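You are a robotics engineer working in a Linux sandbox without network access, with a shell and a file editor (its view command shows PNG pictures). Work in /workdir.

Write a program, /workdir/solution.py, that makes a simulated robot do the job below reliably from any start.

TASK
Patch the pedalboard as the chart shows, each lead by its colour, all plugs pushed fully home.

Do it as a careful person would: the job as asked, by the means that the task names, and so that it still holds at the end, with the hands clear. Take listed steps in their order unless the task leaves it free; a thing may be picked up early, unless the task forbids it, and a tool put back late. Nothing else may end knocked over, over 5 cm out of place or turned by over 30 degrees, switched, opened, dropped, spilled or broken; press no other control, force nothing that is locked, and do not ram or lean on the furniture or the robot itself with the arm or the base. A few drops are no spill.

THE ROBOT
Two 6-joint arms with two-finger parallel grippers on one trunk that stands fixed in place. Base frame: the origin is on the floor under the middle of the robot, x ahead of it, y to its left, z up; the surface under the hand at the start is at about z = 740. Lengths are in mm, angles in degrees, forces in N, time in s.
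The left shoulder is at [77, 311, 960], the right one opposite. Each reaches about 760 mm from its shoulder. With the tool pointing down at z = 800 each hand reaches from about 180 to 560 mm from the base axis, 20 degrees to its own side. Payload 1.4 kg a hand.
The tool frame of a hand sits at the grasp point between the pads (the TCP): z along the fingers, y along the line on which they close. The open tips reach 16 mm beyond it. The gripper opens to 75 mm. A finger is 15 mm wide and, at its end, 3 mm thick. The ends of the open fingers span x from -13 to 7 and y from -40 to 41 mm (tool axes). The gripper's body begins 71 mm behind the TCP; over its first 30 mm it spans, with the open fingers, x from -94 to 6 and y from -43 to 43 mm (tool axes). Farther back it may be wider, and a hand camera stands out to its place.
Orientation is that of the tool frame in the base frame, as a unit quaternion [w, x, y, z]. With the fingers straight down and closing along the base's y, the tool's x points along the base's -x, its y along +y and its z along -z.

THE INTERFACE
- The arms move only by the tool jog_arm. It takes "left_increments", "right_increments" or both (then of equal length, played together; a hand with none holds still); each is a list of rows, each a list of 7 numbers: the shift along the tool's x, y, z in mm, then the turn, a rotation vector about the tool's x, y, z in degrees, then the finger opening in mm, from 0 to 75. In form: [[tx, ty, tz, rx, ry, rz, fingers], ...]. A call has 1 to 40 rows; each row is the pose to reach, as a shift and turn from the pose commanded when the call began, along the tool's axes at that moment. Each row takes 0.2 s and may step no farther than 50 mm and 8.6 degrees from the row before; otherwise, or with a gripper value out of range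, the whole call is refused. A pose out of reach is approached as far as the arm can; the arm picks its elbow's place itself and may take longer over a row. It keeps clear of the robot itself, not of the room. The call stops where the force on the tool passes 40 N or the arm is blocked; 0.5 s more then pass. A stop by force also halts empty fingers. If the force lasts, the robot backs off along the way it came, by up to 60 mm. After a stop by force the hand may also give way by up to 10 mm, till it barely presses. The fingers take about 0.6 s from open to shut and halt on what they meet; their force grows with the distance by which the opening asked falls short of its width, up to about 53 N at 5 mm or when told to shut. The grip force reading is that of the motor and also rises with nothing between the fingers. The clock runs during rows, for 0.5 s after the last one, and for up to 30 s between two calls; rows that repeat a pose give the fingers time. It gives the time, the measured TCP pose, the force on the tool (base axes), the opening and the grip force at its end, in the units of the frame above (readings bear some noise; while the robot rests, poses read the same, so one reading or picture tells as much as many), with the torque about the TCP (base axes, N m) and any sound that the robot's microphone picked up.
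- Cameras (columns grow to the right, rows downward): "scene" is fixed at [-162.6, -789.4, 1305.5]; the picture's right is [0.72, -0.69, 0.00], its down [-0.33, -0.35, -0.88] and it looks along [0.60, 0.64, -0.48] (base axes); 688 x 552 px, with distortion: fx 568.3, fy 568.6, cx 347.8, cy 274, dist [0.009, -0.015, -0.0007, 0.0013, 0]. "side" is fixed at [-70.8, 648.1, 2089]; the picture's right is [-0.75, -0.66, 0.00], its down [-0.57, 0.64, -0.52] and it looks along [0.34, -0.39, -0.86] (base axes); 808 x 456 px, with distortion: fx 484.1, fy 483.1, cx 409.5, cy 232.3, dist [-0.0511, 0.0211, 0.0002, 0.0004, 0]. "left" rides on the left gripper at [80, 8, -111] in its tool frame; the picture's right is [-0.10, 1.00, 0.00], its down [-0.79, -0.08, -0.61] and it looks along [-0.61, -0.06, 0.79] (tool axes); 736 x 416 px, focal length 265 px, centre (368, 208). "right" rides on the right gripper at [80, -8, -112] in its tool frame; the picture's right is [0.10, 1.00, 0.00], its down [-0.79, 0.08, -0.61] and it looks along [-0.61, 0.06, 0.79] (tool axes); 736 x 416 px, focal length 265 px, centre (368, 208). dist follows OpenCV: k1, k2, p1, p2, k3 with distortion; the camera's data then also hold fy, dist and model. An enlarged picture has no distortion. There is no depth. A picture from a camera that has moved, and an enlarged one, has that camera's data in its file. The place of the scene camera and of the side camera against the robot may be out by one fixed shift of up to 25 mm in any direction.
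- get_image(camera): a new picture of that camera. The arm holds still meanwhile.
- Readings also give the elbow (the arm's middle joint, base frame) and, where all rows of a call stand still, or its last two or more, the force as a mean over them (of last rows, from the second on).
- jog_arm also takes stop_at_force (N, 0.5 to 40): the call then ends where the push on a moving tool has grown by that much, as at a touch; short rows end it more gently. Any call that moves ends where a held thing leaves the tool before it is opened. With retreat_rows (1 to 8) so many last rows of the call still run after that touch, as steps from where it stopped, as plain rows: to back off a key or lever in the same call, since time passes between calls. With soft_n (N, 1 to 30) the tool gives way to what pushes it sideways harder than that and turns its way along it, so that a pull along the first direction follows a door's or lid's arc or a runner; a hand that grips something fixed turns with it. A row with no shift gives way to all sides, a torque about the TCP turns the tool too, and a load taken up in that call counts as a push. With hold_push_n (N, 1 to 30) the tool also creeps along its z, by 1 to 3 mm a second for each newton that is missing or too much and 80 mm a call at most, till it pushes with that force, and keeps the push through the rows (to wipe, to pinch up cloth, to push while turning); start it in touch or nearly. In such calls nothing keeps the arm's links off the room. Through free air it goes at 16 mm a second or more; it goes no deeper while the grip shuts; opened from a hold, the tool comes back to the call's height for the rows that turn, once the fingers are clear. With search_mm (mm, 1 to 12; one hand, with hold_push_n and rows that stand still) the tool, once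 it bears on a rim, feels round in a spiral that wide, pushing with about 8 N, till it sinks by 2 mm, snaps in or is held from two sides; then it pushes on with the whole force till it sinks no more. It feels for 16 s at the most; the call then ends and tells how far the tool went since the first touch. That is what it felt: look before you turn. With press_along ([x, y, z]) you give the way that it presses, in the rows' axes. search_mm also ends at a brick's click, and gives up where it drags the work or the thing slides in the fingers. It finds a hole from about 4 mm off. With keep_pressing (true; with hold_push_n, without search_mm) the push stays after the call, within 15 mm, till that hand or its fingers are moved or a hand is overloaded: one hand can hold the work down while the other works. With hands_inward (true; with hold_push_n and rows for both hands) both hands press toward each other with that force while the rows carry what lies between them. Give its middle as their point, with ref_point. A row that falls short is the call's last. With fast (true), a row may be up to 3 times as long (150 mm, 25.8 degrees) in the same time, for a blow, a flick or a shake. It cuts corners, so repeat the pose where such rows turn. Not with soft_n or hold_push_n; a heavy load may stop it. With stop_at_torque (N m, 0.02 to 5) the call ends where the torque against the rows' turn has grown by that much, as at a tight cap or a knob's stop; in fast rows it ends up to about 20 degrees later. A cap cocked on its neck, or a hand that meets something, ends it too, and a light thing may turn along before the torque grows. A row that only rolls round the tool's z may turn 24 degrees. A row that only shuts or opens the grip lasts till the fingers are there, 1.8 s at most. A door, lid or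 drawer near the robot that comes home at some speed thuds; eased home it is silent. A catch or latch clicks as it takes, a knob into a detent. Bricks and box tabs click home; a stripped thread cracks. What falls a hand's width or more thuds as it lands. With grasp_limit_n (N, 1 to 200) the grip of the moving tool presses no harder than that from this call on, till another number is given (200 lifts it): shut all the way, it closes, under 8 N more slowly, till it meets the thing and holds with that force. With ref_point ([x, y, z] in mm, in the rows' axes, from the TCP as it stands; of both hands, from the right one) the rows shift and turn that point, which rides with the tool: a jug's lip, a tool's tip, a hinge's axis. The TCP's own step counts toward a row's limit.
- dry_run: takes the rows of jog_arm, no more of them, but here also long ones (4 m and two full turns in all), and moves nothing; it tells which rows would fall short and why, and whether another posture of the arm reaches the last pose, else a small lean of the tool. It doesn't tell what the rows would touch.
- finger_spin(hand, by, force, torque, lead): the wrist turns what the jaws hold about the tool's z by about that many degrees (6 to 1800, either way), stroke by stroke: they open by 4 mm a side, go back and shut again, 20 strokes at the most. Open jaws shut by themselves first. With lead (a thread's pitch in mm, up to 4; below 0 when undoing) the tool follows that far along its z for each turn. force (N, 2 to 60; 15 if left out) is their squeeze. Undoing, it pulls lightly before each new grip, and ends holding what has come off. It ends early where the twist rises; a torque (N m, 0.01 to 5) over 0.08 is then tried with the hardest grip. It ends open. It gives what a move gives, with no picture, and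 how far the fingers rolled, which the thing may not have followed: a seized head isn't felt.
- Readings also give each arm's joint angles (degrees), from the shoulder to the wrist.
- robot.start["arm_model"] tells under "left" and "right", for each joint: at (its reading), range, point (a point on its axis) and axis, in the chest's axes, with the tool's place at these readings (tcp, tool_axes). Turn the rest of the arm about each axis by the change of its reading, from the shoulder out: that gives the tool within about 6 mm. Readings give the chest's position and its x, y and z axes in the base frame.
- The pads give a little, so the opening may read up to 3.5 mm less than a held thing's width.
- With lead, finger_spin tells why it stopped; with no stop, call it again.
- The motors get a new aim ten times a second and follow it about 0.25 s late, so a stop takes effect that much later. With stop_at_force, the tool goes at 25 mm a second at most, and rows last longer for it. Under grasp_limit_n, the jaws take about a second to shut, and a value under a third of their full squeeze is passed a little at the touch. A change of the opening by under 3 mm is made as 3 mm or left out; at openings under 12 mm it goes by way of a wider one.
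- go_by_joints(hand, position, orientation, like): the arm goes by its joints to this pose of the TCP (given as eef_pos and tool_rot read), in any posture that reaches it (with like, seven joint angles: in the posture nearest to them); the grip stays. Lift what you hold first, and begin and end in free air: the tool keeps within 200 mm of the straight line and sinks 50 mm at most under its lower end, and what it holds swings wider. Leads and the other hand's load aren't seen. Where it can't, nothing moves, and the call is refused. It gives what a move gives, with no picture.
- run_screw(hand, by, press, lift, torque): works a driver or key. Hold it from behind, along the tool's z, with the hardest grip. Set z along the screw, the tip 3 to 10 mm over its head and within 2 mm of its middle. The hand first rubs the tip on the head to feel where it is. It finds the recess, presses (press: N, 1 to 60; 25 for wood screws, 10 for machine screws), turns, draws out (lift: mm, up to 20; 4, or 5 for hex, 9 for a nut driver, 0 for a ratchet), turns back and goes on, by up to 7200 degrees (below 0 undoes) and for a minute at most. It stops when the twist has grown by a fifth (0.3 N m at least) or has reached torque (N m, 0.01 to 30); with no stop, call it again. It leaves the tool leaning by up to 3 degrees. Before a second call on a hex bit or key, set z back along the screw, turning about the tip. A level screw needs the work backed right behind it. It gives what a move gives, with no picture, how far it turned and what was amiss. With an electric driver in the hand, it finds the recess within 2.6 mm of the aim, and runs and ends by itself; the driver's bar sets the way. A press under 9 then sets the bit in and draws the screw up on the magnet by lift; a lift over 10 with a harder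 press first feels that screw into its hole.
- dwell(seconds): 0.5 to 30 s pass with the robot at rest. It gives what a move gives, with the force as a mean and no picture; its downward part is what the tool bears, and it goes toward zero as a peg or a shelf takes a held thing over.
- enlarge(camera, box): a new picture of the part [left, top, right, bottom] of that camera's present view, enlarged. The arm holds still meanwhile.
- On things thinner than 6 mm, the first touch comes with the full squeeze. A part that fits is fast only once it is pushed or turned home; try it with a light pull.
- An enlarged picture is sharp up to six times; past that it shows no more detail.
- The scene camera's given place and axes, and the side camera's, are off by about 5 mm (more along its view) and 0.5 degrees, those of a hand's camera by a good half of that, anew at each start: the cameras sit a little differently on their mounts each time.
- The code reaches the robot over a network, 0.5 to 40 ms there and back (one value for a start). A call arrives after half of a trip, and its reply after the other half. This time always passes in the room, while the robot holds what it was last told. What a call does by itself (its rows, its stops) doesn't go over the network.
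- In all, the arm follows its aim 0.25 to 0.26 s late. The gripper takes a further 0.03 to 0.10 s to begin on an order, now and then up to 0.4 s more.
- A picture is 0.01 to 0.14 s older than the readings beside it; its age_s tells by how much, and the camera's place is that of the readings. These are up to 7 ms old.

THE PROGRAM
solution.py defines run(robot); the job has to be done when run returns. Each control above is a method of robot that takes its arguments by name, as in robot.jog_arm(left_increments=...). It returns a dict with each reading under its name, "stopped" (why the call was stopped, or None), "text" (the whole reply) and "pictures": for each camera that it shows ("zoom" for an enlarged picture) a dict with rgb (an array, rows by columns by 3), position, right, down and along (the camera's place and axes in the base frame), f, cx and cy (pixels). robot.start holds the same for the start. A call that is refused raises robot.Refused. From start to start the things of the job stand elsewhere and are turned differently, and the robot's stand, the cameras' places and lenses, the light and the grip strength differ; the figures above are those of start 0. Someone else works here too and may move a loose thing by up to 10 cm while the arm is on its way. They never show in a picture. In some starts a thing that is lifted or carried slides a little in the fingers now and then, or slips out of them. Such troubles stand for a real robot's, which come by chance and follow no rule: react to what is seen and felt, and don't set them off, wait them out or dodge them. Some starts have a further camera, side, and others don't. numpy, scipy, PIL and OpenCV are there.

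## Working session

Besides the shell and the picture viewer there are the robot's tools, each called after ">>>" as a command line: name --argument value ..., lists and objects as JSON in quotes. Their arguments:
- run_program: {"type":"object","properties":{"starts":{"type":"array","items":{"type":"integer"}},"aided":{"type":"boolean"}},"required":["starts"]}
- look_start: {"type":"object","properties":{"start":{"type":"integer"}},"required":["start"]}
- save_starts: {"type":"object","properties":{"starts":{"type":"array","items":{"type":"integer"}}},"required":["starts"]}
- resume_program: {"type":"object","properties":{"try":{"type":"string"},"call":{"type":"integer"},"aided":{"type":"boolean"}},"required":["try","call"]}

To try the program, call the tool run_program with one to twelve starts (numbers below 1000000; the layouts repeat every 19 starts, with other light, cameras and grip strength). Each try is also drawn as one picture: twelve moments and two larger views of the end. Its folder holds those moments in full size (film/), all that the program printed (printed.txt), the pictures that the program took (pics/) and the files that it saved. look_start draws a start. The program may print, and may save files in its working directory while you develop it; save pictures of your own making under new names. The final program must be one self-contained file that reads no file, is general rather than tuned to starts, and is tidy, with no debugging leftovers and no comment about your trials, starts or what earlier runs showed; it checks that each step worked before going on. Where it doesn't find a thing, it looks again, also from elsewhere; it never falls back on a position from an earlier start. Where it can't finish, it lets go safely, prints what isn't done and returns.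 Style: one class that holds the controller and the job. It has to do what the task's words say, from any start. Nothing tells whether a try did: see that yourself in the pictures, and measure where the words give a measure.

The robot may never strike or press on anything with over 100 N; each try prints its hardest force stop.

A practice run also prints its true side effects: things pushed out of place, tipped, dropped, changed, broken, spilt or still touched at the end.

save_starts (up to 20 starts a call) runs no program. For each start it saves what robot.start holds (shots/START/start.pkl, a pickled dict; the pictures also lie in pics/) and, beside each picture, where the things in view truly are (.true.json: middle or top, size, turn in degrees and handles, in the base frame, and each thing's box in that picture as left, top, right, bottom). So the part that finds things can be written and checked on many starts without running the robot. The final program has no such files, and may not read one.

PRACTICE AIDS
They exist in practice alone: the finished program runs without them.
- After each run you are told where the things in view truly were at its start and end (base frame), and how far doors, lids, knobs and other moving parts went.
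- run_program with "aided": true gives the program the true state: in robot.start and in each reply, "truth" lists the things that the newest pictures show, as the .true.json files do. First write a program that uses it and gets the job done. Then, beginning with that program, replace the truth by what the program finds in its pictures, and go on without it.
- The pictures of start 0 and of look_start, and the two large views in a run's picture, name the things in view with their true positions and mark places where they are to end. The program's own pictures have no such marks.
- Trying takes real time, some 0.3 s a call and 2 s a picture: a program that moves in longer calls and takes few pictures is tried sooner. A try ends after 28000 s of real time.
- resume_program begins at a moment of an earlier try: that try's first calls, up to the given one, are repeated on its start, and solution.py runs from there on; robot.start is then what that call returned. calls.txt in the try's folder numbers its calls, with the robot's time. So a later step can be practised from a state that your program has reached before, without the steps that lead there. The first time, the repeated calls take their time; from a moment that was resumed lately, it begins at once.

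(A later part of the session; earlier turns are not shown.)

```bash
cd /workdir && sed -n 420,862p src/f_job.py
```

```text
        poses = []
        for rise in (120, 220, 300):
            spots = (start.place + (touch - start.place) * share * [1, 1, 0] + rise * UP for share in np.arange(0, 1.1, 0.2))
            poses.append(next(filter(None, (self.nearest_holding(arm, spot, start.way) for spot in spots)), None))
        poses.append(self.nearest_holding(arm, touch - 95 * boot + 348 * UP, -boot))
        poses += [self.nearest_holding(arm, touch + out * way + rise * UP, way)
                  for out, rise in ((190, 300), (270, 235), (325, 160), (355, 83), (355, 28))]
        if any(pose is None for pose in poses):
            return None
        last = unit((poses[-1][1] @ arm.held.way) * [1, 1, 0])
        poses.append(self.pose_holding(arm.held, touch + 340 * way + 5 * UP, last))
        fits = last @ way > 0.6 and self.hand_fits(arm, *poses[-1], 40) and self.through(arm, poses) is not None
        return poses if fits else None

    def open_jacks(self, colour):
        return [jack for jack in self.chart[colour] if jack not in self.plugged]

    def anchor(self, colour):
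        """Where a lead's cable leaves its plug in a jack, or would do so midway between its jacks; in the board's frame."""
        jacks = [jack for jack in self.chart[colour] if jack in self.plugged] or list(self.chart[colour])
        return JACKS[jacks].mean(0) + [BOOT - COLLAR, 0, 0]

    def resting_spots(self, colour):
        """Places and ways, the best first, in which the loose plug of a lead can wait in the open."""
        anchor, options = self.anchor(colour), []
        for x, y, side, yaw in product(range(-130, 91, 20), range(90, 241, 30), (-1, 1), range(10, 161, 20)):
            place, way = self.from_board([anchor[0] + x, anchor[1] + side * y, RADIUS]), toward(self.state[-1] + side * yaw)
            if np.hypot(x, y) < 235 and self.in_the_open(place, way):
                cost = (80 * self.crowding(self.footprint(place, way, range(-30, 51, 8), (0, 8, 16)), colour) + max(0, x + 20) / 40
                        + abs(yaw - 0.25 * y) / 15 + abs(y - 170) / 60 + max(0, 275 - place[0]) / 15 + 2 * self.tried_near(colour, place))
                options.append((cost, place, way))
        return cheapest(options)

    def staging_spots(self, arm):
        """The resting spots that the held plug can be put in; first those from which it can be plugged in, even if it springs round."""
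        colour, spots = arm.held.colour, []
        for place, way in self.resting_spots(colour):
            pose = self.pose_holding(arm.held, place, way)
            if len(spots) < 50 and self.hand_fits(arm, *pose, 40) and self.joints_for(arm, *pose, 2) is not None:
                spots.append((place, way))
        for springs, (place, way) in product(((0, -18, 18), (0, -8, 8), (0,), ()), spots):
            if all(self.plan_plugging([Record(colour=colour, place=place, way=turn(spring * UP) @ way, free=True, covered=False)], self.open_jacks(colour))
                   for spring in springs):
                self.trace("stage", place=place, way=heading(way), springs=springs)
                yield place, way

    def cable_grasp(self, colour):
        """Looks for where a hand can take a lead by its cable, close behind a loose plug if one shows.

        Returns the arm, the place, the tool's axes and about how much cable lies between there and the plug; or None.
        """
        anchor, options = self.from_board(self.anchor(colour)), []
        arm, view, maps = self.survey(self.last_seen.get(colour, [anchor - 70 * self.inward()])[0])
        ends = self.loose_plugs(arm, view, maps, colour)
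        raised = [anchor, on_level(view, project(view, anchor), TABLE)] if len(self.open_jacks(colour)) < 2 else []
        cable = GROUND[cv2.erode(self.lying[colour], np.ones((2, 2), np.uint8)) > 0.6]
        for place in cable[::max(1, len(cable) // 60)]:
            near = cable[np.linalg.norm(cable - place, axis=1) < 13]
            place, (sizes, ways) = near.mean(0), np.linalg.svd(near - near.mean(0), full_matrices=False)[1:]
            if (len(near) < 8 or sizes[1] > 0.45 * sizes[0] or any(np.linalg.norm(place - end.place) < 34 for end in ends)
                    or any(np.linalg.norm((place - point)[:2]) < 70 for point in raised)):
                continue
            loose = min((np.linalg.norm(end.place - place) + 60 * (1 - unit(end.place - place) @ end.way) for end in ends),
                        default=max(40, 290 - np.linalg.norm(place - anchor)))
            cost = (60 * self.clutter(self.footprint(place, ways[0], range(-10, 11, 2), range(9, 20, 2)), TINTS)
                    + 60 * self.clutter(self.footprint(place, ways[0], range(-10, 11, 2), range(0, 9, 2)), set(TINTS) - {colour})
                    + loose / 20 + 3 * self.tried_near(colour, place))
            for arm, sense, lean in product(self.arms.values(), (-1, 1), (12, 30, -8)):
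                axes = tool_axes(heading(sense * ways[0]), lean)
                options.append((cost + abs(lean - 12) / 20 + abs(wrap(yaw_of(axes) - self.bearing(arm, place))) / 60
                                + np.linalg.norm((place - arm.points[0])[:2]) / 200, arm, place, axes, loose))
        for arm, place, axes, loose in cheapest(options):
            tool = place - 2 * UP - axes @ [6, 0, 16]
            if (self.hand_fits(arm, tool, axes, 30) and all(self.joints_for(arm, tool + rise * UP, axes, 3) is not None for rise in (0, 60))
                    and self.can_get_to(arm, tool, axes)):
                return arm, place, axes, loose
        return None

    def tug(self, colour):
        """Takes a lead by its cable and lays its loose end in the open; tells whether there was a way to try."""
        grasp = self.cable_grasp(colour)
        if grasp is None:
            return False
        arm, place, axes, loose = grasp
        self.reached_for[colour].append(place)
        self.trace("tug", hand=arm.hand, place=place, yaw=yaw_of(axes), loose=loose)
        self.grip(arm, 34)
        tips = 2 * UP + axes @ [6, 0, 16]
        for rise in (60, 20):
            if not self.travel(arm, place - tips + rise * UP, axes):
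                return True
            view, across = self.look_at(arm, place, 110), place + np.arange(-30, 31)[:, None] * axes[:, 1]
            cable = across[sample(colour_maps(view)[colour], project(view, across)[None])[0] > 0.6]
            if len(cable):
                nearest = cable[np.linalg.norm(cable - place, axis=1).argmin()]
                place = cable[np.linalg.norm(cable - nearest, axis=1) < 8].mean(0)
        self.follow(arm, self.line(arm, place - tips, axes, 8) or [arm.q], 8, learn=False)
        self.grip(arm, 0)
        self.trace("tugging", w=self.width(arm))
        if 1.5 < self.width(arm) < 6:
            self.drag(arm, colour, place, loose)
        self.release(arm, 40)
        return True

    def drag(self, arm, colour, start, loose):
        """Lifts a cable that is held about loose mm from its plug, and lowers it so that the plug lies in a resting spot."""
        anchor, (tool, axes) = self.from_board(self.anchor(colour)), self.pose(arm)
        leash = 500 if len(self.open_jacks(colour)) == 2 else max(np.linalg.norm(start - anchor), 270 - 1.3 * loose)
        for spot, _ in self.resting_spots(colour)[::4]:
            out = unit((spot - anchor) * [1, 1, 0])
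            lift = min(loose + 70, 0.7 * leash)
            points = [start + lift * UP, spot + 30 * out + (lift - 20) * UP, spot - min(loose, 90) * out + 15 * UP]
            points = [anchor + unit(point - anchor) * min(np.linalg.norm(point - anchor), leash) for point in points]
            yaws = [self.bearing(arm, point) + share * wrap(yaw_of(axes) - self.bearing(arm, start))
                    for point, share in zip(points, (0.9, 0.7, 0.7))]
            poses = [(point + tool - start, turn((yaw - yaw_of(axes)) * UP) @ axes) for point, yaw in zip(points, yaws)]
            if np.linalg.norm(spot - start) > 70 and self.hand_fits(arm, *poses[-1], 40) and self.through(arm, poses):
                if not self.tow(arm, poses, 10):
                    self.tow(arm, [(tool + 15 * UP, axes)], 10)
                self.lying[colour][:] = 0
                self.last_seen[colour] = [spot, start]
                return

    # ------------------------------------------------------------ the jacks

    def before_jack(self, held, jack, gap, rise=0.0):
        """The tool's pose with the pin's tip that far in front of a jack."""
        return self.pose_holding(held, self.from_board(JACKS[jack] + [-gap - TIP, 0, rise]), self.inward())

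    def plan_plugging(self, plugs, jacks):
        """Arms, plugs, leans and jacks for plugging in at once, the best first."""
        options = []
        for plug, arm, lean in product(plugs, self.arms.values(), (24, 18, 30, 37, 14)):
            if not (plug.free and self.can_grasp(arm, plug, 1, lean)):
                continue
            place, axes = self.grasp_pose(plug, 1, lean)
            held = Record(place=(plug.place - place) @ axes, way=plug.way @ axes, sense=1)
            others = [other.place for other in plugs if other is not plug]
            for jack in jacks:
                poses = [self.before_jack(held, jack, gap, rise) for gap, rise in ((20, 55), (12, 0), (-DEPTH - 12, 0))]
                if any(self.joints_for(arm, *pose, 2.5) is None for pose in poses):
                    continue
                cost = (self.grasp_cost(arm, plug, 1, lean) + abs(lean - 25) / 8 + 3 * (lean < 16)
                        + max(np.linalg.norm((poses[1][0] - arm.points[0])[:2]), 400) / 60)
                cost += 4 * (SIDE[arm.hand] * JACKS[jack, 1] < -75)
                if others:
                    curl = np.sign(np.cross(plug.way, others[0] - plug.place)[2])
                    cost += 6 * (curl * (JACKS[sum(jacks) - jack, 1] - JACKS[jack, 1]) < 0)
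                    boot = self.from_board([JACKS[jack, 0] + BOOT - COLLAR, JACKS[jack, 1], RADIUS])
                    away, way = np.linalg.norm(others[0] - boot), unit(others[0] - boot)
                    left = boot + min(away, 270) * way
                    cost += (40 * self.crowding(self.footprint(left, way, range(-40, 41, 10), (0, 20)), plug.colour)
                             + 3 * (not self.in_the_open(left, way)) - min(away, 330) / 40)
                options.append((cost, arm, plug, lean, jack))
        return cheapest(options)

    def tip_offset(self, arm, jack):
        """Where the pin's tip is, from the mouth of a jack, in the board's axes."""
        plug = self.held_plug(arm)
        return self.on_board(plug.place + TIP * plug.way) - JACKS[jack]

    def bring(self, arm, jack):
        """Carries the held plug to a point above and before its jack, and sees how the board and the plug stand."""
        return (self.raise_plug(arm) and self.carry(arm, [self.before_jack(arm.held, jack, 25, 55)]) and self.resight_board(arm)
                and self.check_hold(arm, self.look_at(arm, self.held_plug(arm).place, 90)))

    def aim(self, arm, jack):
        """Brings the pin's tip to the mouth of a jack, looking at both on the way."""
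        if self.tip_offset(arm, jack)[2] > 20 and not self.carry(arm, [self.before_jack(arm.held, jack, 20, 45)], 10):
            return False
        for gap, tolerance in ((12, 1.5), (4, 0.8), (4, 0.5), (4, 0.5)):
            tip, goal = arm.held.place + TIP * arm.held.way, self.before_jack(arm.held, jack, gap)
            if np.linalg.norm(self.tip_offset(arm, jack) + [gap, 0, 0]) > 6 and not self.carry(arm, [goal], 10):
                return False
            self.settle(arm, *goal, tolerance, self.inward(), tip)
            if not (self.holds(arm) and self.resight_board(arm)):
                return False
            view = self.look_at(arm, self.held_plug(arm).place + 25 * self.inward(), 110)
            if not self.check_hold(arm, view):
                return False
            self.sight_board(arm, view)
            offset = self.tip_offset(arm, jack)
            self.trace("aim", gap=gap, off=offset, way=self.held_plug(arm).way @ self.board_frame()[1])
            if gap < 5 and np.linalg.norm(offset[1:]) < 0.9:
                break
        return np.linalg.norm(offset[1:]) < 3

    def push(self, arm, newtons):
        """Presses the held plug lightly along the jacks, wherever it has got to."""
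        order = self.pressing(arm, arm.held.place, newtons * self.inward(), 1.5 * self.inward() * np.sign(newtons))
        return self.sweep((arm, self.shaken(arm, order, 1.2, 0.7)))

    def insert(self, arm, jack):
        """Slides the aimed plug in as far as the jack's catch; tells whether it is well inside."""
        for depth in (-1, 2, 6):
            goal = self.joints_for(arm, *self.before_jack(arm.held, jack, -depth), -2.0)
            if goal is None or not self.follow(arm, [goal], 8):
                return False
            self.trace("enter", off=self.tip_offset(arm, jack), jack=jack)
            if self.tip_offset(arm, jack)[0] < depth - 3.5:
                break
        for newtons in (3, 5, 7, 8, 9, 10, 11, 11):
            self.push(arm, newtons)
            depth = self.tip_offset(arm, jack)[0] - FLEX * newtons
            self.trace("push", n=newtons, depth=depth, off=self.tip_offset(arm, jack))
            if not 3 < depth < DEPTH - CATCH - 3.5:
                break
        self.push(arm, 0)
        return self.tip_offset(arm, jack)[0] > 7 and np.linalg.norm(self.tip_offset(arm, jack)[1:]) < 5

    def plug_in(self, arm, jack):
        """Takes the held plug to a jack and pushes it in, or else puts it down again."""
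        colour = arm.held.colour
        self.lying[colour][:] = 0
        self.last_seen[colour] = [self.from_board([-170, JACKS[sum(self.chart[colour]) - jack, 1] * 2 - JACKS[jack, 1], 0]),
                                  arm.held.origin.place]
        there = False
        for _ in range(4):
            there = self.holds(arm) and (there or self.bring(arm, jack)) and self.aim(arm, jack)
            if there and self.insert(arm, jack):
                self.plugged[jack] = CATCH
                return self.drive_home(arm, jack)
            if self.holds(arm) and np.linalg.norm(self.tip_offset(arm, jack)) < 20:
                self.carry(arm, [self.before_jack(arm.held, jack, 12)], 6)
        self.set_down(arm)
        self.find_board(arm)

    def inspect(self, arm, jack):
        """Looks at a jack from where the hand is, and notes how far its plug stands out; tells whether it saw the plug."""
        view = self.look_at(arm, self.from_board(JACKS[jack] - [20, 0, 0]), 110)
        hidden = self.own_fingers(arm, view, 0.5)
        view = self.sight_board(arm, view) or self.in_board(arm, view)
        fit = max((fit_plug(view, plug_in_jack(jack, self.colour_for(jack), gap), [4, 1, 0.5, 2, 2], hidden)
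                   for gap in (0, 4, 8, 11, 14, 18, 22)), key=lambda fit: fit.share)
        self.trace("inspect", jack=jack, gap=JACKS[jack, 0] - COLLAR - fit.place[0], share=fit.share, place=fit.place - JACKS[jack], way=fit.way, view=view, plug=fit)
        if fit.share > 0.35:
            self.plugged[jack] = JACKS[jack, 0] - COLLAR - fit.place[0]
        return fit.share > 0.35

    def check_jacks(self, jacks):
        """Looks at the jacks of one pedal from above, and from other sides for a plug that it misses."""
        y, missed, views = JACKS[jacks, 1].mean(), list(jacks), 0
        for x, aside, yaw, lean in ((-105, 0, 0, 12), (-90, 35, -20, 25), (-90, -35, 20, 25)):
            place = self.from_board([x, y + aside, 118])
            arm = self.take_turn(self.nearer_arm(place).hand)
            self.grip(arm, 75)
            if self.travel(arm, place, tool_axes(self.state[-1] + yaw, lean)) and self.resight_board(arm):
                missed, views = [jack for jack in missed if not self.inspect(arm, jack)], views + 1
            if not set(missed) & set(self.plugged):
                return
        for jack in missed if views else ():
            self.plugged.pop(jack, None)

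    # ------------------------------------------------------------ pushing home

    def can_press(self, arm, pose, point, force):
        """Whether the arm reaches a pose from above, and its joints have the room to press with a force there."""
        q = self.joints_for(arm, *pose, 1)
        if q is None or self.joints_for(arm, pose[0] + 45 * UP, pose[1], 1) is None:
            return False
        order = q + yield_of(arm, q, point, force)
        place, axes = forward(arm, order)
        return (min(*(order - arm.limits[:, 0]), *(arm.limits[:, 1] - order), order[2] - 15, off_stand(place + axes @ arm.eye) / 4) > 3
                and np.linalg.norm(place - pose[0]) < MOST_LEAD and abs(order[1] - q[1]) < 10)

    def other_arm(self, arm):
        return next(other for other in self.arms.values() if other is not arm)

    def holds_for(self, arm, jack):
        """Poses, the best first, with the shut fingertips on a bare part of a pedal beside a jack, and the force to hold it with."""
        options = [(SIDE[arm.hand] * (y - JACKS[jack, 1]) / 10 - newtons + lean / 100 + abs(away) / 20, y, newtons, lean, away)
                   for y, newtons, lean, away in product(BARE_SPOTS, (24, 19, 14), (0, 10, 20, 30, 38), (0, 30))
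                   if SIDE[arm.hand] * (y - JACKS[jack, 1]) > 95]
        for _, y, newtons, lean, away in sorted(options):
            spot = np.array([8, y, BOXES[0][1][2]])
            axes = tool_axes(self.bearing(arm, self.from_board(spot)) + SIDE[arm.hand] * away, lean)
            force = -newtons * (UP + 0.4 * self.inward())
            if self.can_press(arm, (self.from_board(spot) - axes @ FINGERTIPS, axes), FINGERTIPS, force):
                yield Record(spot=spot, axes=axes, force=force)

    def over_hold(self, hold, rise):
        return self.from_board(hold.spot) - hold.axes @ FINGERTIPS + rise * UP, hold.axes

    def can_assist(self, helper, hold, arm):
        """Whether a hand can get to a hold and press there while the other one pushes its plug, without the arms meeting."""
        q = self.joints_for(helper, *self.over_hold(hold, 0))
        stages = [q + yield_of(helper, q, FINGERTIPS, force) for force in (0 * UP, hold.force * UP, hold.force)]
        pushes = [arm.order] + self.firm_push(arm, *SHOVES[-1])
        pairs = [(stage, push) for stage in stages for push in pushes]
        if not self.rehearse((helper, [stages[0] - [0, 25, 0, 0, 0, 0]] + [stage for stage, _ in pairs]),
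                             (arm, [arm.order] + [push for _, push in pairs])):
            return False
        return self.route(helper, *self.over_hold(hold, 45)) is not None

    def hold_board(self, helper, arm, jack):
        """Sets a hand's fingertips on a pedal; returns the force with which they can keep the board from sliding, or None."""
        hold = next((hold for hold in self.holds_for(helper, jack) if self.can_assist(helper, hold, arm)), None)
        if hold is None or not self.travel(helper, *self.over_hold(hold, 45)):
            return None
        self.grip(helper, 0)
        self.sight_board(helper, self.look(helper))
        self.trace("holding", hand=helper.hand, spot=hold.spot, yaw=yaw_of(hold.axes), slope=slope_of(hold.axes[:, 2]), force=hold.force)
        if not self.pass_through(helper, [self.over_hold(hold, rise) for rise in (22, 1)], 7):
            return None
        touch = self.shaken(helper, self.pressing(helper, FINGERTIPS, -5 * UP, -2 * UP), 1.0)
        return hold.force if self.sweep((helper, touch), pace=15) else None

    def drive_home(self, arm, jack):
        """Pushes the held plug past the jack's catch while the other hand holds the board, lets go and looks."""
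        helper, home = self.other_arm(arm), self.before_jack(arm.held, jack, -DEPTH)
        if self.hand_fits(arm, *home, 20) and self.can_press(arm, home, arm.held.place, 23 * self.inward()):
            force = self.hold_board(helper, arm, jack)
            if force is not None:
                self.shove(arm, helper, jack, force)
                self.sweep((helper, self.shaken(helper, helper.q, 1.0)))
                self.move(helper, self.pose(helper)[0] + 45 * UP, pace=12)
        self.release(arm, 27)
        self.doubt_board(3)
        if not (self.resight_board(arm) and self.inspect(arm, jack)):
            self.check_jacks([jack])

    def firm_push(self, arm, newtons, extra):
        """Orders that push the held plug along the jacks, with a shake that works it through the joints' friction."""
        way = self.inward()
        firm = self.pressing(arm, arm.held.place, newtons * way, way)
        firm[3] += extra * np.sign(firm[3] - arm.q[3])
        return [firm, *(firm + arm.friction * SHAKE * [1, 1, 1, 0.5, 0.5, 0.5]), firm]

    def shove(self, arm, helper, jack, hold):
        """Gives ever firmer pushes, eased off each time, until the plug snaps in or the board gives way."""
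        self.push(arm, 8)
        for newtons, extra in SHOVES:
            light, push = self.pressing(arm, arm.held.place, 8 * self.inward(), self.inward()), self.firm_push(arm, newtons, extra)
            rest, down, back = (self.pressing(helper, FINGERTIPS, force) for force in (-6 * UP, hold * UP, hold))
            self.sweep((arm, [light] + push + [light]), (helper, [down] + [back] * len(push) + [rest]))
            self.trace("shove", n=newtons + extra, heard=self.heard, off=self.tip_offset(arm, jack), jack=jack, helper=self.on_board(self.pose(helper)[0]))
            if "snap" in self.heard or self.tip_offset(arm, jack)[0] - 8 * FLEX > DEPTH + 3:
                break
        self.push(arm, 0)

    def pushing_pose(self, arm, jack):
        """A pose in which the arm can take hold of the plug in a jack and push hard, or None."""
        place = self.from_board(plug_in_jack(jack, None, self.plugged[jack] + 3).place)
        for lean in (40, 34, 46, 28, 22):
            axes = tool_axes(self.state[-1], lean)
            if all(self.can_press(arm, (place + step * self.inward() - axes @ [0, 0, 8], axes), np.array([0, 0, 8]), 24 * self.inward())
                   for step in (0, self.plugged[jack])):
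                return place - axes @ [0, 0, 8], axes
        return None

    def push_home(self, jack):
        """Takes hold again of a plug that is not home, and pushes it."""
        self.setbacks[jack] += 1
        arms = [arm for arm in self.arms.values() if self.pushing_pose(arm, jack) and any(self.holds_for(self.other_arm(arm), jack))]
        if not arms:
            return
        arms.sort(key=lambda arm: -SIDE[arm.hand] * JACKS[jack, 1])
        arm = self.take_turn(arms[(self.setbacks[jack] - 1) % len(arms)].hand)
        self.grip(arm, 27)
        for rise, tolerance in ((45, 9), (16, 1.2), (0, 0.8)):
            pose = self.pushing_pose(arm, jack)
            if pose is None or not (self.travel if rise > 20 else self.move)(arm, pose[0] + rise * UP, pose[1]):
                return
            self.settle(arm, pose[0] + rise * UP, pose[1], tolerance, self.inward())
            if rise and not self.resight_board(arm) or rise > 20 and self.inspect(arm, jack) and self.plugged[jack] < HOME:
                return
        self.grip(arm, 0)
        place, axes = self.pose(arm)
        barrel = self.from_board(plug_in_jack(jack, None, self.plugged[jack]).place)
        arm.held = Record(colour=self.colour_for(jack), place=(barrel - place) @ axes * [1, 0, 1], way=self.inward() @ axes, sense=1)
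        if self.holds(arm):
            self.drive_home(arm, jack)
        else:
            self.release(arm, 27)
            self.check_jacks([jack])

    # ------------------------------------------------------------ the job

    def patch(self, colour, waiting):
        """Plugs in both ends of a lead; a waiting lead that lies on top of it goes first."""
        for _ in range(14):
            proud = [jack for jack in self.chart[colour] if self.plugged.get(jack, 0) > HOME and self.setbacks[jack] < 3]
            if proud:
                self.push_home(proud[0])
                continue
            jacks = self.open_jacks(colour)
            if not jacks:
                return
            plugs, over = self.locate(colour, len(jacks))
            first = [other for other in waiting if other in over]
            if first:
                waiting.remove(first[0])
                self.patch(first[0], waiting)
            elif not (self.advance(plugs, jacks, choosy=True) or self.tug(colour) or self.advance(plugs, jacks, choosy=False)):
                return

    def advance(self, plugs, jacks, choosy):
        """Plugs one of these plugs in, or lays it ready for that; tells whether there was a way to try.

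        A choosy try leaves alone a plug that has been reached for in vain: once if it is covered, else three times.
        """
        for plug in plugs:
            plug.free = not choosy or self.tried_near(plug.colour, plug.place) < (1 if plug.covered else 3)
        for arm, plug, lean, jack in self.plan_plugging(plugs, jacks):
            if self.can_get_to(arm, *self.grasp_pose(plug, 1, lean)):
                self.trace("plan", hand=arm.hand, colour=plug.colour, lean=lean, jack=jack)
                if self.pick(arm, plug, 1, lean):
                    self.plug_in(arm, jack)
                return True
        return self.restage(plugs, jacks)

    def undone(self):
        return [jack for jack in range(len(JACKS)) if self.plugged.get(jack, DEPTH) > HOME]

    def work(self):
        """Does the job; returns what is left undone."""
        if not any(self.find_board(self.take_turn(hand)) for hand in HANDS):
            return ["the pedalboard was not found"]
        for hand in HANDS:
            self.calibrate(self.take_turn(hand))
        if not any(self.read_chart(self.take_turn(hand)) for hand in HANDS[::-1]):
            return ["the chart could not be read"]
        for _ in range(3):
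            waiting = sorted(self.chart, key=lambda colour: -np.ptp(JACKS[list(self.chart[colour]), 1]))
            while waiting:
                self.patch(waiting.pop(0), waiting)
            for jack in range(0, len(JACKS), 2):
                self.check_jacks([jack, jack + 1])
            if not self.undone():
                break
            for jack in self.undone():
                self.setbacks[jack] = 0
        return [f"the {self.colour_for(jack)} plug is not {'home in' if jack in self.plugged else 'in'} {JACK_NAMES[jack]}"
                for jack in self.undone()]

    def run(self):
        missing = self.work()
        for arm in self.arms.values():
            self.park(arm)
        print("Not done: " + "; ".join(missing) + "." if missing else "All four leads are patched and their plugs are home.")

    def trace(self, tag, **data):
        pass
```

```bash
cd /workdir && cat src/e_class.py
```

```text
class Patcher:
    """The controller of both arms, and the job."""

    def __init__(self, robot):
        self.robot = robot
        self.reading = dict(robot.start)
        self.arms = {hand: self.describe_arm(hand, 18 * n) for n, hand in enumerate(HANDS)}
        # One filter holds, for each arm, the joints' offsets, their drift with posture and their play,
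        # and then the board's x, y, z and yaw.
        self.state = np.r_[np.tile(np.r_[np.zeros(12), np.full(6, 0.13)], 2), 0, 0, TABLE, 0]
        spread = np.r_[1.2, 1.5, 1.5, 3, 2.5, 3, np.full(6, DRIFT), np.full(6, 0.08)]
        self.covariance = np.diag(np.r_[spread, spread, 25, 25, 1, 5] ** 2)
        # The two jacks of each colour, and for each jack that has its plug how far that stands out.
        self.chart, self.plugged = {}, {}
        self.lying = {colour: np.zeros(GROUND.shape[:2], np.float32) for colour in TINTS}
        self.last_seen, self.reached_for = {}, {colour: [] for colour in TINTS}
        self.setbacks, self.heard = Counter(), ""

    # ------------------------------------------------------------ readings and the true pose

    def describe_arm(self, hand, slot):
        start = self.robot.start
        model, frame = start["arm_model"][hand], np.array(start["chest axes"]).T
        chest = start[hand + "_eef_pos"] - frame @ model["tcp"]
        arm = Record(hand=hand, slot=slot, zero=np.array(model["at"])[JOINTS], limits=np.array(model["range"])[JOINTS],
                     points=np.array(model["point"])[JOINTS] @ frame.T + chest,
                     axes=unit(np.array(model["axis"])[JOINTS] @ frame.T), tcp=frame @ model["tcp"] + chest,
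                     tool=Rotation.from_matrix(frame @ np.array(model["tool_axes"]).T).as_matrix())
        crossing = arm.points[5] + arm.axes[5] * (arm.axes[5] @ (arm.points[4] - arm.points[5]))
        arm.wrist = arm.tool.T @ (arm.tcp - crossing)
        arm.q, arm.order, arm.play = arm.zero.copy(), arm.zero.copy(), np.zeros(6)
        arm.opening = float(np.clip(start[hand + "_gripper_width"], 0, 75))
        arm.friction = np.array([0.4, 1.1, 1.0, 1.8, 1.4, 1.4])
        arm.doubt = np.array([np.diag([0.3 * f, 0.4 * f]) ** 2 for f in arm.friction])
        picture = start["pictures"].get(hand) or self.robot.get_image(camera=hand)["pictures"][hand]
        view = view_of(picture)
        arm.eye, arm.gaze = arm.tool.T @ (view.place - arm.tcp), arm.tool.T @ view.axes
        arm.held, arm.parked = None, False
        arm.lens = Record(f=view.f, centre=view.centre, size=np.array(view.rgb.shape[1::-1]))
        return arm

    def note(self, reply):
        """Takes in the readings of a reply."""
        self.reading.update(reply)
        for hand, arm in self.arms.items():
            q = np.array(self.reading[hand + "_joint angles"])[JOINTS]
            place, _, jac = forward(arm, q, True)
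            miss = self.reading[hand + "_eef_pos"] - place
            q = q + np.linalg.solve(jac[:3].T @ jac[:3] + 9 * np.eye(6), jac[:3].T @ miss)
            travel = np.where(np.abs(q - arm.q) > 0.12, q - arm.q, 0)
            arm.play = np.clip(arm.play + travel / 0.25, -1, 1)
            keep = np.exp(-np.abs(travel) / 60 - np.abs(travel).sum() / 400)
            drift = np.arange(6, 12) + arm.slot
            self.state[drift] *= keep
            self.covariance[drift] *= keep[:, None]
            self.covariance[:, drift] *= keep
            self.covariance[drift, drift] += (1 - keep ** 2) * DRIFT ** 2
            arm.q = q
        return reply

    def joint_error(self, arm, state=None, play=None):
        offset, drift, slack = (self.state if state is None else state)[arm.slot:arm.slot + 18].reshape(3, 6)
        return offset + drift - slack * (arm.play if play is None else play)

    def pose(self, arm, state=None):
        """The best estimate of where the tool truly is."""
        return forward(arm, arm.q + self.joint_error(arm, state))

    def board_frame(self, state=None):
        x, y, z, yaw = (self.state if state is None else state)[-4:]
        return np.array([x, y, z]), turn([0, 0, yaw])

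    def colour_for(self, jack):
        return next(colour for colour, jacks in self.chart.items() if jack in jacks)

    def width(self, arm):
        return self.reading[arm.hand + "_gripper_width"]

    def force(self, arm):
        return np.array(self.reading[arm.hand + "_contact_force"])

    # ------------------------------------------------------------ looking

    def in_tool(self, arm, view=None):
        """A view of this hand's camera, in the tool's frame."""
        return placed(view or arm.lens, arm.eye, arm.gaze)

    def in_world(self, arm, view=None, state=None):
        place, axes = self.pose(arm, state)
        return placed(view or arm.lens, place + axes @ arm.eye, axes @ arm.gaze)

    def in_board(self, arm, view=None, state=None):
        origin, axes = self.board_frame(state)
        view = self.in_world(arm, view, state)
        return placed(view, (view.place - origin) @ axes, axes.T @ view.axes)

    def look(self, arm, middle=None, zoom=1.0):
        """A new picture of the hand's camera, whole or enlarged about a pixel."""
        if middle is None:
            picture = self.robot.get_image(camera=arm.hand)["pictures"][arm.hand]
        else:
            half = arm.lens.size / zoom / 2
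            middle = np.clip(middle, half, arm.lens.size - half)
            box = [int(round(edge)) for edge in np.r_[middle - half, middle + half]]
            picture = self.robot.enlarge(camera=arm.hand, box=box)["pictures"]["zoom"]
        return self.in_world(arm, view_of(picture))

    def look_at(self, arm, place, span):
        """An enlarged picture that shows about span mm from top to bottom round a place."""
        camera = self.in_world(arm)
        zoom = arm.lens.size[1] * ((place - camera.place) @ camera.axes[:, 2]) / camera.f / span
        return self.look(arm, project(camera, place), np.clip(zoom, 1.2, 6))

    def own_fingers(self, arm, view, margin=2.5):
        """Mask of what the gripper hides in a view of its camera."""
        view, half = self.in_tool(arm, view), self.width(arm) / 2
        mask = np.zeros(view.rgb.shape[:2], np.uint8)
        for solid in [(FINGER + [0, half, 0]) * [1, side, 1] for side in (-1, 1)] + [PALM]:
            cv2.fillConvexPoly(mask, cv2.convexHull(np.round(project(view, solid)).astype(np.int32)), 1)
        size = 2 * int(margin * view.f / 140) + 1
        return cv2.dilate(mask, np.ones((size, size), np.uint8))

    def centre_camera(self, arm):
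        """Finds the camera's true place on its mount from the outline of the open fingers; tells whether it did."""
        points, tangents, outward = finger_outline(self.width(arm))
        view = self.in_tool(arm, self.look(arm, project(self.in_tool(arm), points).mean(0), 2.8))
        shift, share = max((fit_outline(view, lambda x: (points - x, tangents, outward), (-0.75, -0.55, -0.35), [4, 4, 4],
                                        view.axes @ [right, down, 0]) for right, down in product((-4, 0, 4), repeat=2)),
                           key=lambda fit: fit[1])
        self.trace("centre", shift=shift, share=share)
        if share > 0.6:
            arm.eye = arm.eye + shift
        return share > 0.6

    def hidden_board(self, arm, view):
        """Mask of what the gripper, the plugs and the cables hide of the board."""
        mask, maps = self.own_fingers(arm, view), colour_maps(view)
        if arm.held:
            cover_plug(mask, self.in_tool(arm, view), arm.held)
        for jack, gap in self.plugged.items():
            cover_plug(mask, self.in_board(arm, view), plug_in_jack(jack, self.colour_for(jack), gap), COLLAR + gap)
        leads = (sum(maps[colour] for colour in TINTS) > 0.5).astype(np.uint8)
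        return mask | cv2.dilate(cv2.erode(leads, np.ones((3, 3), np.uint8)), np.ones((9, 9), np.uint8))

    def sight_board(self, arm, view, loaded=False):
        """Fits the board in a view and improves the filter with it, unless the arm is bent by a load.

        Returns the view in the board's frame, or None where the board was not recognised.
        """
        seen = self.in_board(arm, view)
        pivot = np.array([-40, np.clip(seen.place[1], -150, 150), 45])
        change = np.zeros((6, len(self.state)))
        for n in np.r_[arm.slot:arm.slot + 18, -4:0]:
            other = self.in_board(arm, view, self.state + 0.01 * np.eye(len(self.state))[n])
            spin = other.axes @ seen.axes.T
            change[:, n] = np.r_[turn_of(spin), other.place - pivot - spin @ (seen.place - pivot)] / 0.01
        before = change @ self.covariance @ change.T + np.diag(np.repeat([1.0, 3.0] if loaded else [0.08, 0.2], 3) ** 2)
        step, after, agree, sought = fit_board(seen, pivot, before, self.hidden_board(arm, view))
        self.trace("board", view=nudged(seen, step, pivot), step=step, agree=agree, sought=sought, sd=np.sqrt(np.diag(after)))
        if agree < max(25, 0.33 * sought):
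            return None
        if not loaded:
            gain = self.covariance @ change.T @ np.linalg.inv(before)
            self.state = self.state + gain @ step
            self.covariance = self.covariance - gain @ (before - after) @ gain.T
        return nudged(seen, step, pivot)

    def spot_board(self, arm, view):
        """Finds the board in a view as if it had never been seen; tells whether it did."""
        guess, score = guess_board(view, self.own_fingers(arm, view))
        self.trace("guess", guess=guess, score=score)
        before = self.state.copy()
        self.state[[-4, -3, -1]] = guess
        self.doubt_board(20)
        if score > 0.3 and self.sight_board(arm, view):
            return True
        self.state = before
        return False

    def resight_board(self, arm):
        """Finds the board in a new picture, even if it has slid; tells whether it did."""
        view = self.look(arm)
        for shift in (0.5, 5, 15):
            self.doubt_board(shift)
            if self.sight_board(arm, view):
                return True
        return self.spot_board(arm, view)

    def doubt_board(self, shift):
        """Allows for the board having slid by about that many mm."""
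        self.covariance[-4:, -4:] += np.diag([shift, shift, 0, shift / 4]) ** 2

    # ------------------------------------------------------------ moving

    def rehearse(self, *tracks):
        """Whether the robot could play these joint orders without falling short or meeting itself."""
        count = len(tracks[0][1])
        picks = np.linspace(count - 1, 0, min(count, 40)).round().astype(int)[::-1]
        try:
            reply = self.robot.dry_run(**{arm.hand + "_increments": rows_for(arm, np.array(orders)[picks]) for arm, orders in tracks})
        except self.robot.Refused as refusal:
            self.trace("refused", text=str(refusal))
            return False
        if "fall short" in reply["text"]:
            self.trace("rehearsal", text=__import__("re").sub(r"(, \d+)+", "..", reply["text"])[:200], count=count)
        return "fall short" not in reply["text"]

    def send(self, *tracks):
        """Plays, for each arm, a list of joint orders as rows; tells whether they all ran."""
        done, self.heard = 0, ""
        while done < len(tracks[0][1]):
            calls = np.array([rows_for(arm, orders[done:done + 40]) for arm, orders in tracks])
            count = max(1, np.cumprod(np.linalg.norm(calls[..., 3:6], axis=2).max(0) < 120).sum())
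            try:
                reply = self.robot.jog_arm(**{arm.hand + "_increments": rows[:count].tolist() for (arm, _), rows in zip(tracks, calls)})
            except self.robot.Refused as refusal:
                self.trace("refused", text=str(refusal))
                return False
            self.note(reply)
            self.heard += "".join(line for line in reply["text"].splitlines() if line.startswith("heard"))
            done += count
            for arm, orders in tracks:
                arm.parked, arm.order = False, np.array(orders[done - 1])
            if reply["stopped"] or "out of reach" in reply["text"]:
                self.trace("stop", text=reply["stopped"] or reply["text"][reply["text"].index("out of reach"):][:200])
                for arm, _ in tracks:
                    self.relax(arm)
                return False
        return True

    def go_by_joints(self, arm, q):
        """Gives the arm an order that does not depend on the one before; tells whether it was taken."""
        place, axes = forward(arm, q)
        try:
            self.note(self.robot.go_by_joints(hand=arm.hand, position=place.tolist(), like=np.insert(q, 2, 0).tolist(),
                                              orientation=np.roll(Rotation.from_matrix(axes).as_quat(), 1).tolist()))
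        except self.robot.Refused as refusal:
            self.trace("refused", text=str(refusal))
            return False
        arm.parked, arm.order = False, q
        return True

    def relax(self, arm):
        """Sets the order to where the arm has got to, so that it stops pressing."""
        if not self.go_by_joints(arm, arm.q):
            arm.order = arm.q
            arm.doubt[:, 0, 0] += (2 * arm.friction) ** 2

    def sweep(self, *tracks, pace=45.0):
        """Like send, with as many rows between the orders as the pace needs and time to come to rest, and rehearsed first."""
        keys = [[arm.order] + list(orders) + [orders[-1]] * 3 for arm, orders in tracks]
        counts = np.max([[row_count(arm, a, b, pace) for a, b in zip(orders, orders[1:])]
                         for (arm, _), orders in zip(tracks, keys)], 0)
        tracks = [(arm, np.vstack([np.linspace(a, b, count + 1)[1:] for a, b, count in zip(orders, orders[1:], counts)]))
                  for (arm, _), orders in zip(tracks, keys)]
        return self.rehearse(*tracks) and self.send(*tracks)

    @staticmethod
    def orders_for(arm, path):
        """Orders that lead these joint readings by the joints' friction."""
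        lead, orders = np.clip((arm.order - arm.q) / arm.friction, -1, 1), []
        for last, q in zip([arm.q] + path, path):
            lead = np.where(np.abs(q - last) > 0.06, np.sign(q - last), 0.7 * lead)
            orders.append(q + lead * arm.friction)
        return orders

    def follow(self, arm, path, pace=25.0, learn=True):
        """Moves through joint readings, and eases off if something holds the arm back; tells whether it got there."""
        start, last_step = arm.q, path[-1] - ([arm.q] + path)[-2]
        if not self.sweep((arm, self.orders_for(arm, path)), pace=pace):
            return False
        band = arm.friction + 2 * np.sqrt(arm.doubt[:, 0, 0])
        strain = arm.order - arm.q - np.clip(arm.order - arm.q, -band, band)
        if np.linalg.norm(forward(arm, arm.q, True)[2][:3] @ strain) > 12:
            self.trace("held back", strain=strain, place=self.pose(arm)[0])
            self.relax(arm)
            return False
        if learn:
            self.learn_friction(arm, np.sign(last_step) * (np.abs(last_step) > 0.06), arm.q - start, path[-1] - arm.q)
        return True

    @staticmethod
    def learn_friction(arm, lead, moved, short):
        """A small filter for each joint: how far the order is out of step, and how wide the friction band is."""
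        for n in np.flatnonzero(lead):
            if abs(moved[n]) < 0.08 and short[n] * lead[n] < 0:
                continue
            row = np.array([1, lead[n]])
            doubt = arm.doubt[n] + np.diag([0.03, 0.07]) ** 2 * arm.friction[n] ** 2
            noise = arm.friction[n] * (0.25 if abs(moved[n]) > 4 else 0.1)
            gain = doubt @ row / (row @ doubt @ row + noise ** 2)
            step = gain * np.clip(arm.order[n] - arm.q[n] - lead[n] * arm.friction[n], -4, 4)
            arm.order[n] -= step[0]
            arm.friction[n] = np.clip(arm.friction[n] + step[1], 0.1, 6)
            arm.doubt[n] = doubt - np.outer(gain, row @ doubt)

    def joints_for(self, arm, place, axes, margin=1.0):
        """The joint readings at which the tool truly has that pose, or None."""
        q = inverse(arm, place, axes)
        if q is None:
            return None
        q = q - self.joint_error(arm, play=0)
        q = q - self.joint_error(arm, play=np.clip(arm.play + (q - arm.q) / 0.4, -1, 1)) + self.joint_error(arm, play=0)
        room = np.minimum(q - arm.limits[:, 0], arm.limits[:, 1] - q) - arm.friction
        read, read_axes = forward(arm, q)
        stand = min(off_stand(place + axes @ arm.eye) + 8, off_stand(read + read_axes @ arm.eye))
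        return q if min(room.min(), stand / 2) >= margin else None

    @staticmethod
    def bearing(arm, place):
        return heading(place - arm.points[0])

    def line(self, arm, place, axes, spacing=20.0, start=None):
        """Joint readings along a straight move of the tool that turns the way the wrist allows, or None."""
        here, here_axes = start or self.pose(arm)
        first, last = self.bearing(arm, here), self.bearing(arm, place)
        swing = wrap(yaw_of(axes) - last) - wrap(yaw_of(here_axes) - first) + wrap(last - first)
        rest = turn_of(turn(-swing * UP) @ axes @ here_axes.T)
        count = int(max(np.linalg.norm(place - here) / spacing, (abs(swing) + np.linalg.norm(rest)) / 6)) + 1
        path = [self.joints_for(arm, here + (place - here) * s, turn(swing * s * UP) @ turn(rest * s) @ here_axes, -1.0)
                for s in np.linspace(0, 1, count + 1)[1:]]
        return None if any(q is None for q in path) else path

    def through(self, arm, poses, spacing=30.0):
        """Joint readings along straight moves through these poses, or None if the arm cannot go that way."""
        path, start = [], self.pose(arm)
        for pose in poses:
            leg = self.line(arm, *pose, spacing, start)
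            if leg is None:
                return None
            path, start = path + leg, pose
        return path if self.rehearse((arm, self.orders_for(arm, path))) else None

    def pass_through(self, arm, poses, pace):
        path = self.through(arm, poses, 0.9 * pace)
        return path is not None and self.follow(arm, path, pace)

    def tow(self, arm, poses, pace):
        """Like pass_through, but in short calls, so that a cable that is caught holds the arm back before it drags anything."""
        path, count, width = self.through(arm, poses, 0.9 * pace), round(32 / pace), self.width(arm)
        return path is not None and all(self.follow(arm, path[n:n + count], pace) and self.width(arm) > 0.6 * width
                                        for n in range(0, len(path), count))

    def move(self, arm, place, axes=None, pace=20.0):
        return self.pass_through(arm, [(place, self.pose(arm)[1] if axes is None else axes)], pace)

    def settle(self, arm, place, axes, tolerance, loose, point=np.zeros(3), tries=4, learn=True):
        """Corrects the pose until a point of the tool is within tolerance of its goal, or three times that along loose.

        The last small steps are left to the wrist, whose joints stick less than the arm's.
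        """
        goal, weight = place + axes @ point, np.diag([1, 1, 1, 0.4, 0.4, 0.4])
        weight[:3, :3] -= 0.67 * np.outer(loose, loose)
        for attempt in range(tries + 1):
            here, here_axes, jac = forward(arm, arm.q + self.joint_error(arm), True)
            miss = weight @ np.r_[goal - here - here_axes @ point, turn_of(axes @ here_axes.T)]
            if attempt == tries or (np.linalg.norm(miss[:3]) < tolerance and np.linalg.norm(miss[3:]) < 0.7):
                break
            jac[:3] += np.radians(np.cross(jac[3:].T, here_axes @ point)).T
            jac, cost = weight @ jac, np.array([1, 3, 3, 0.1, 0.1, 0.1])
            step = np.linalg.solve(jac.T @ jac + np.diag(cost), jac.T @ miss)
            cost[:3] += 1e4 * (np.abs(step[:3]) < 0.17)
            if not self.follow(arm, [arm.q + np.linalg.solve(jac.T @ jac + np.diag(cost), jac.T @ miss)], 12, learn):
                break
        self.trace("settle", tries=attempt, miss=miss)

    def pressing(self, arm, point, force, advance=np.zeros(3)):
        """The order under which a point of the tool, moved on by advance, presses with a force against the joints' yield."""
        q = arm.q + self.joint_error(arm)
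        return arm.q + np.linalg.solve(forward(arm, q, True)[2], np.r_[advance, 0, 0, 0]) + yield_of(arm, q, point, force)

    @staticmethod
    def shaken(arm, order, *sizes):
        """Orders that circle round one order, so that the joints' friction leaves no side load."""
        return [order] + [order + size * arm.friction * signs for size in sizes for signs in SHAKE] + [order]

    def grip(self, arm, opening):
        if opening != arm.opening:
            arm.opening = float(opening)
            self.send((arm, [arm.order] * 3))
```

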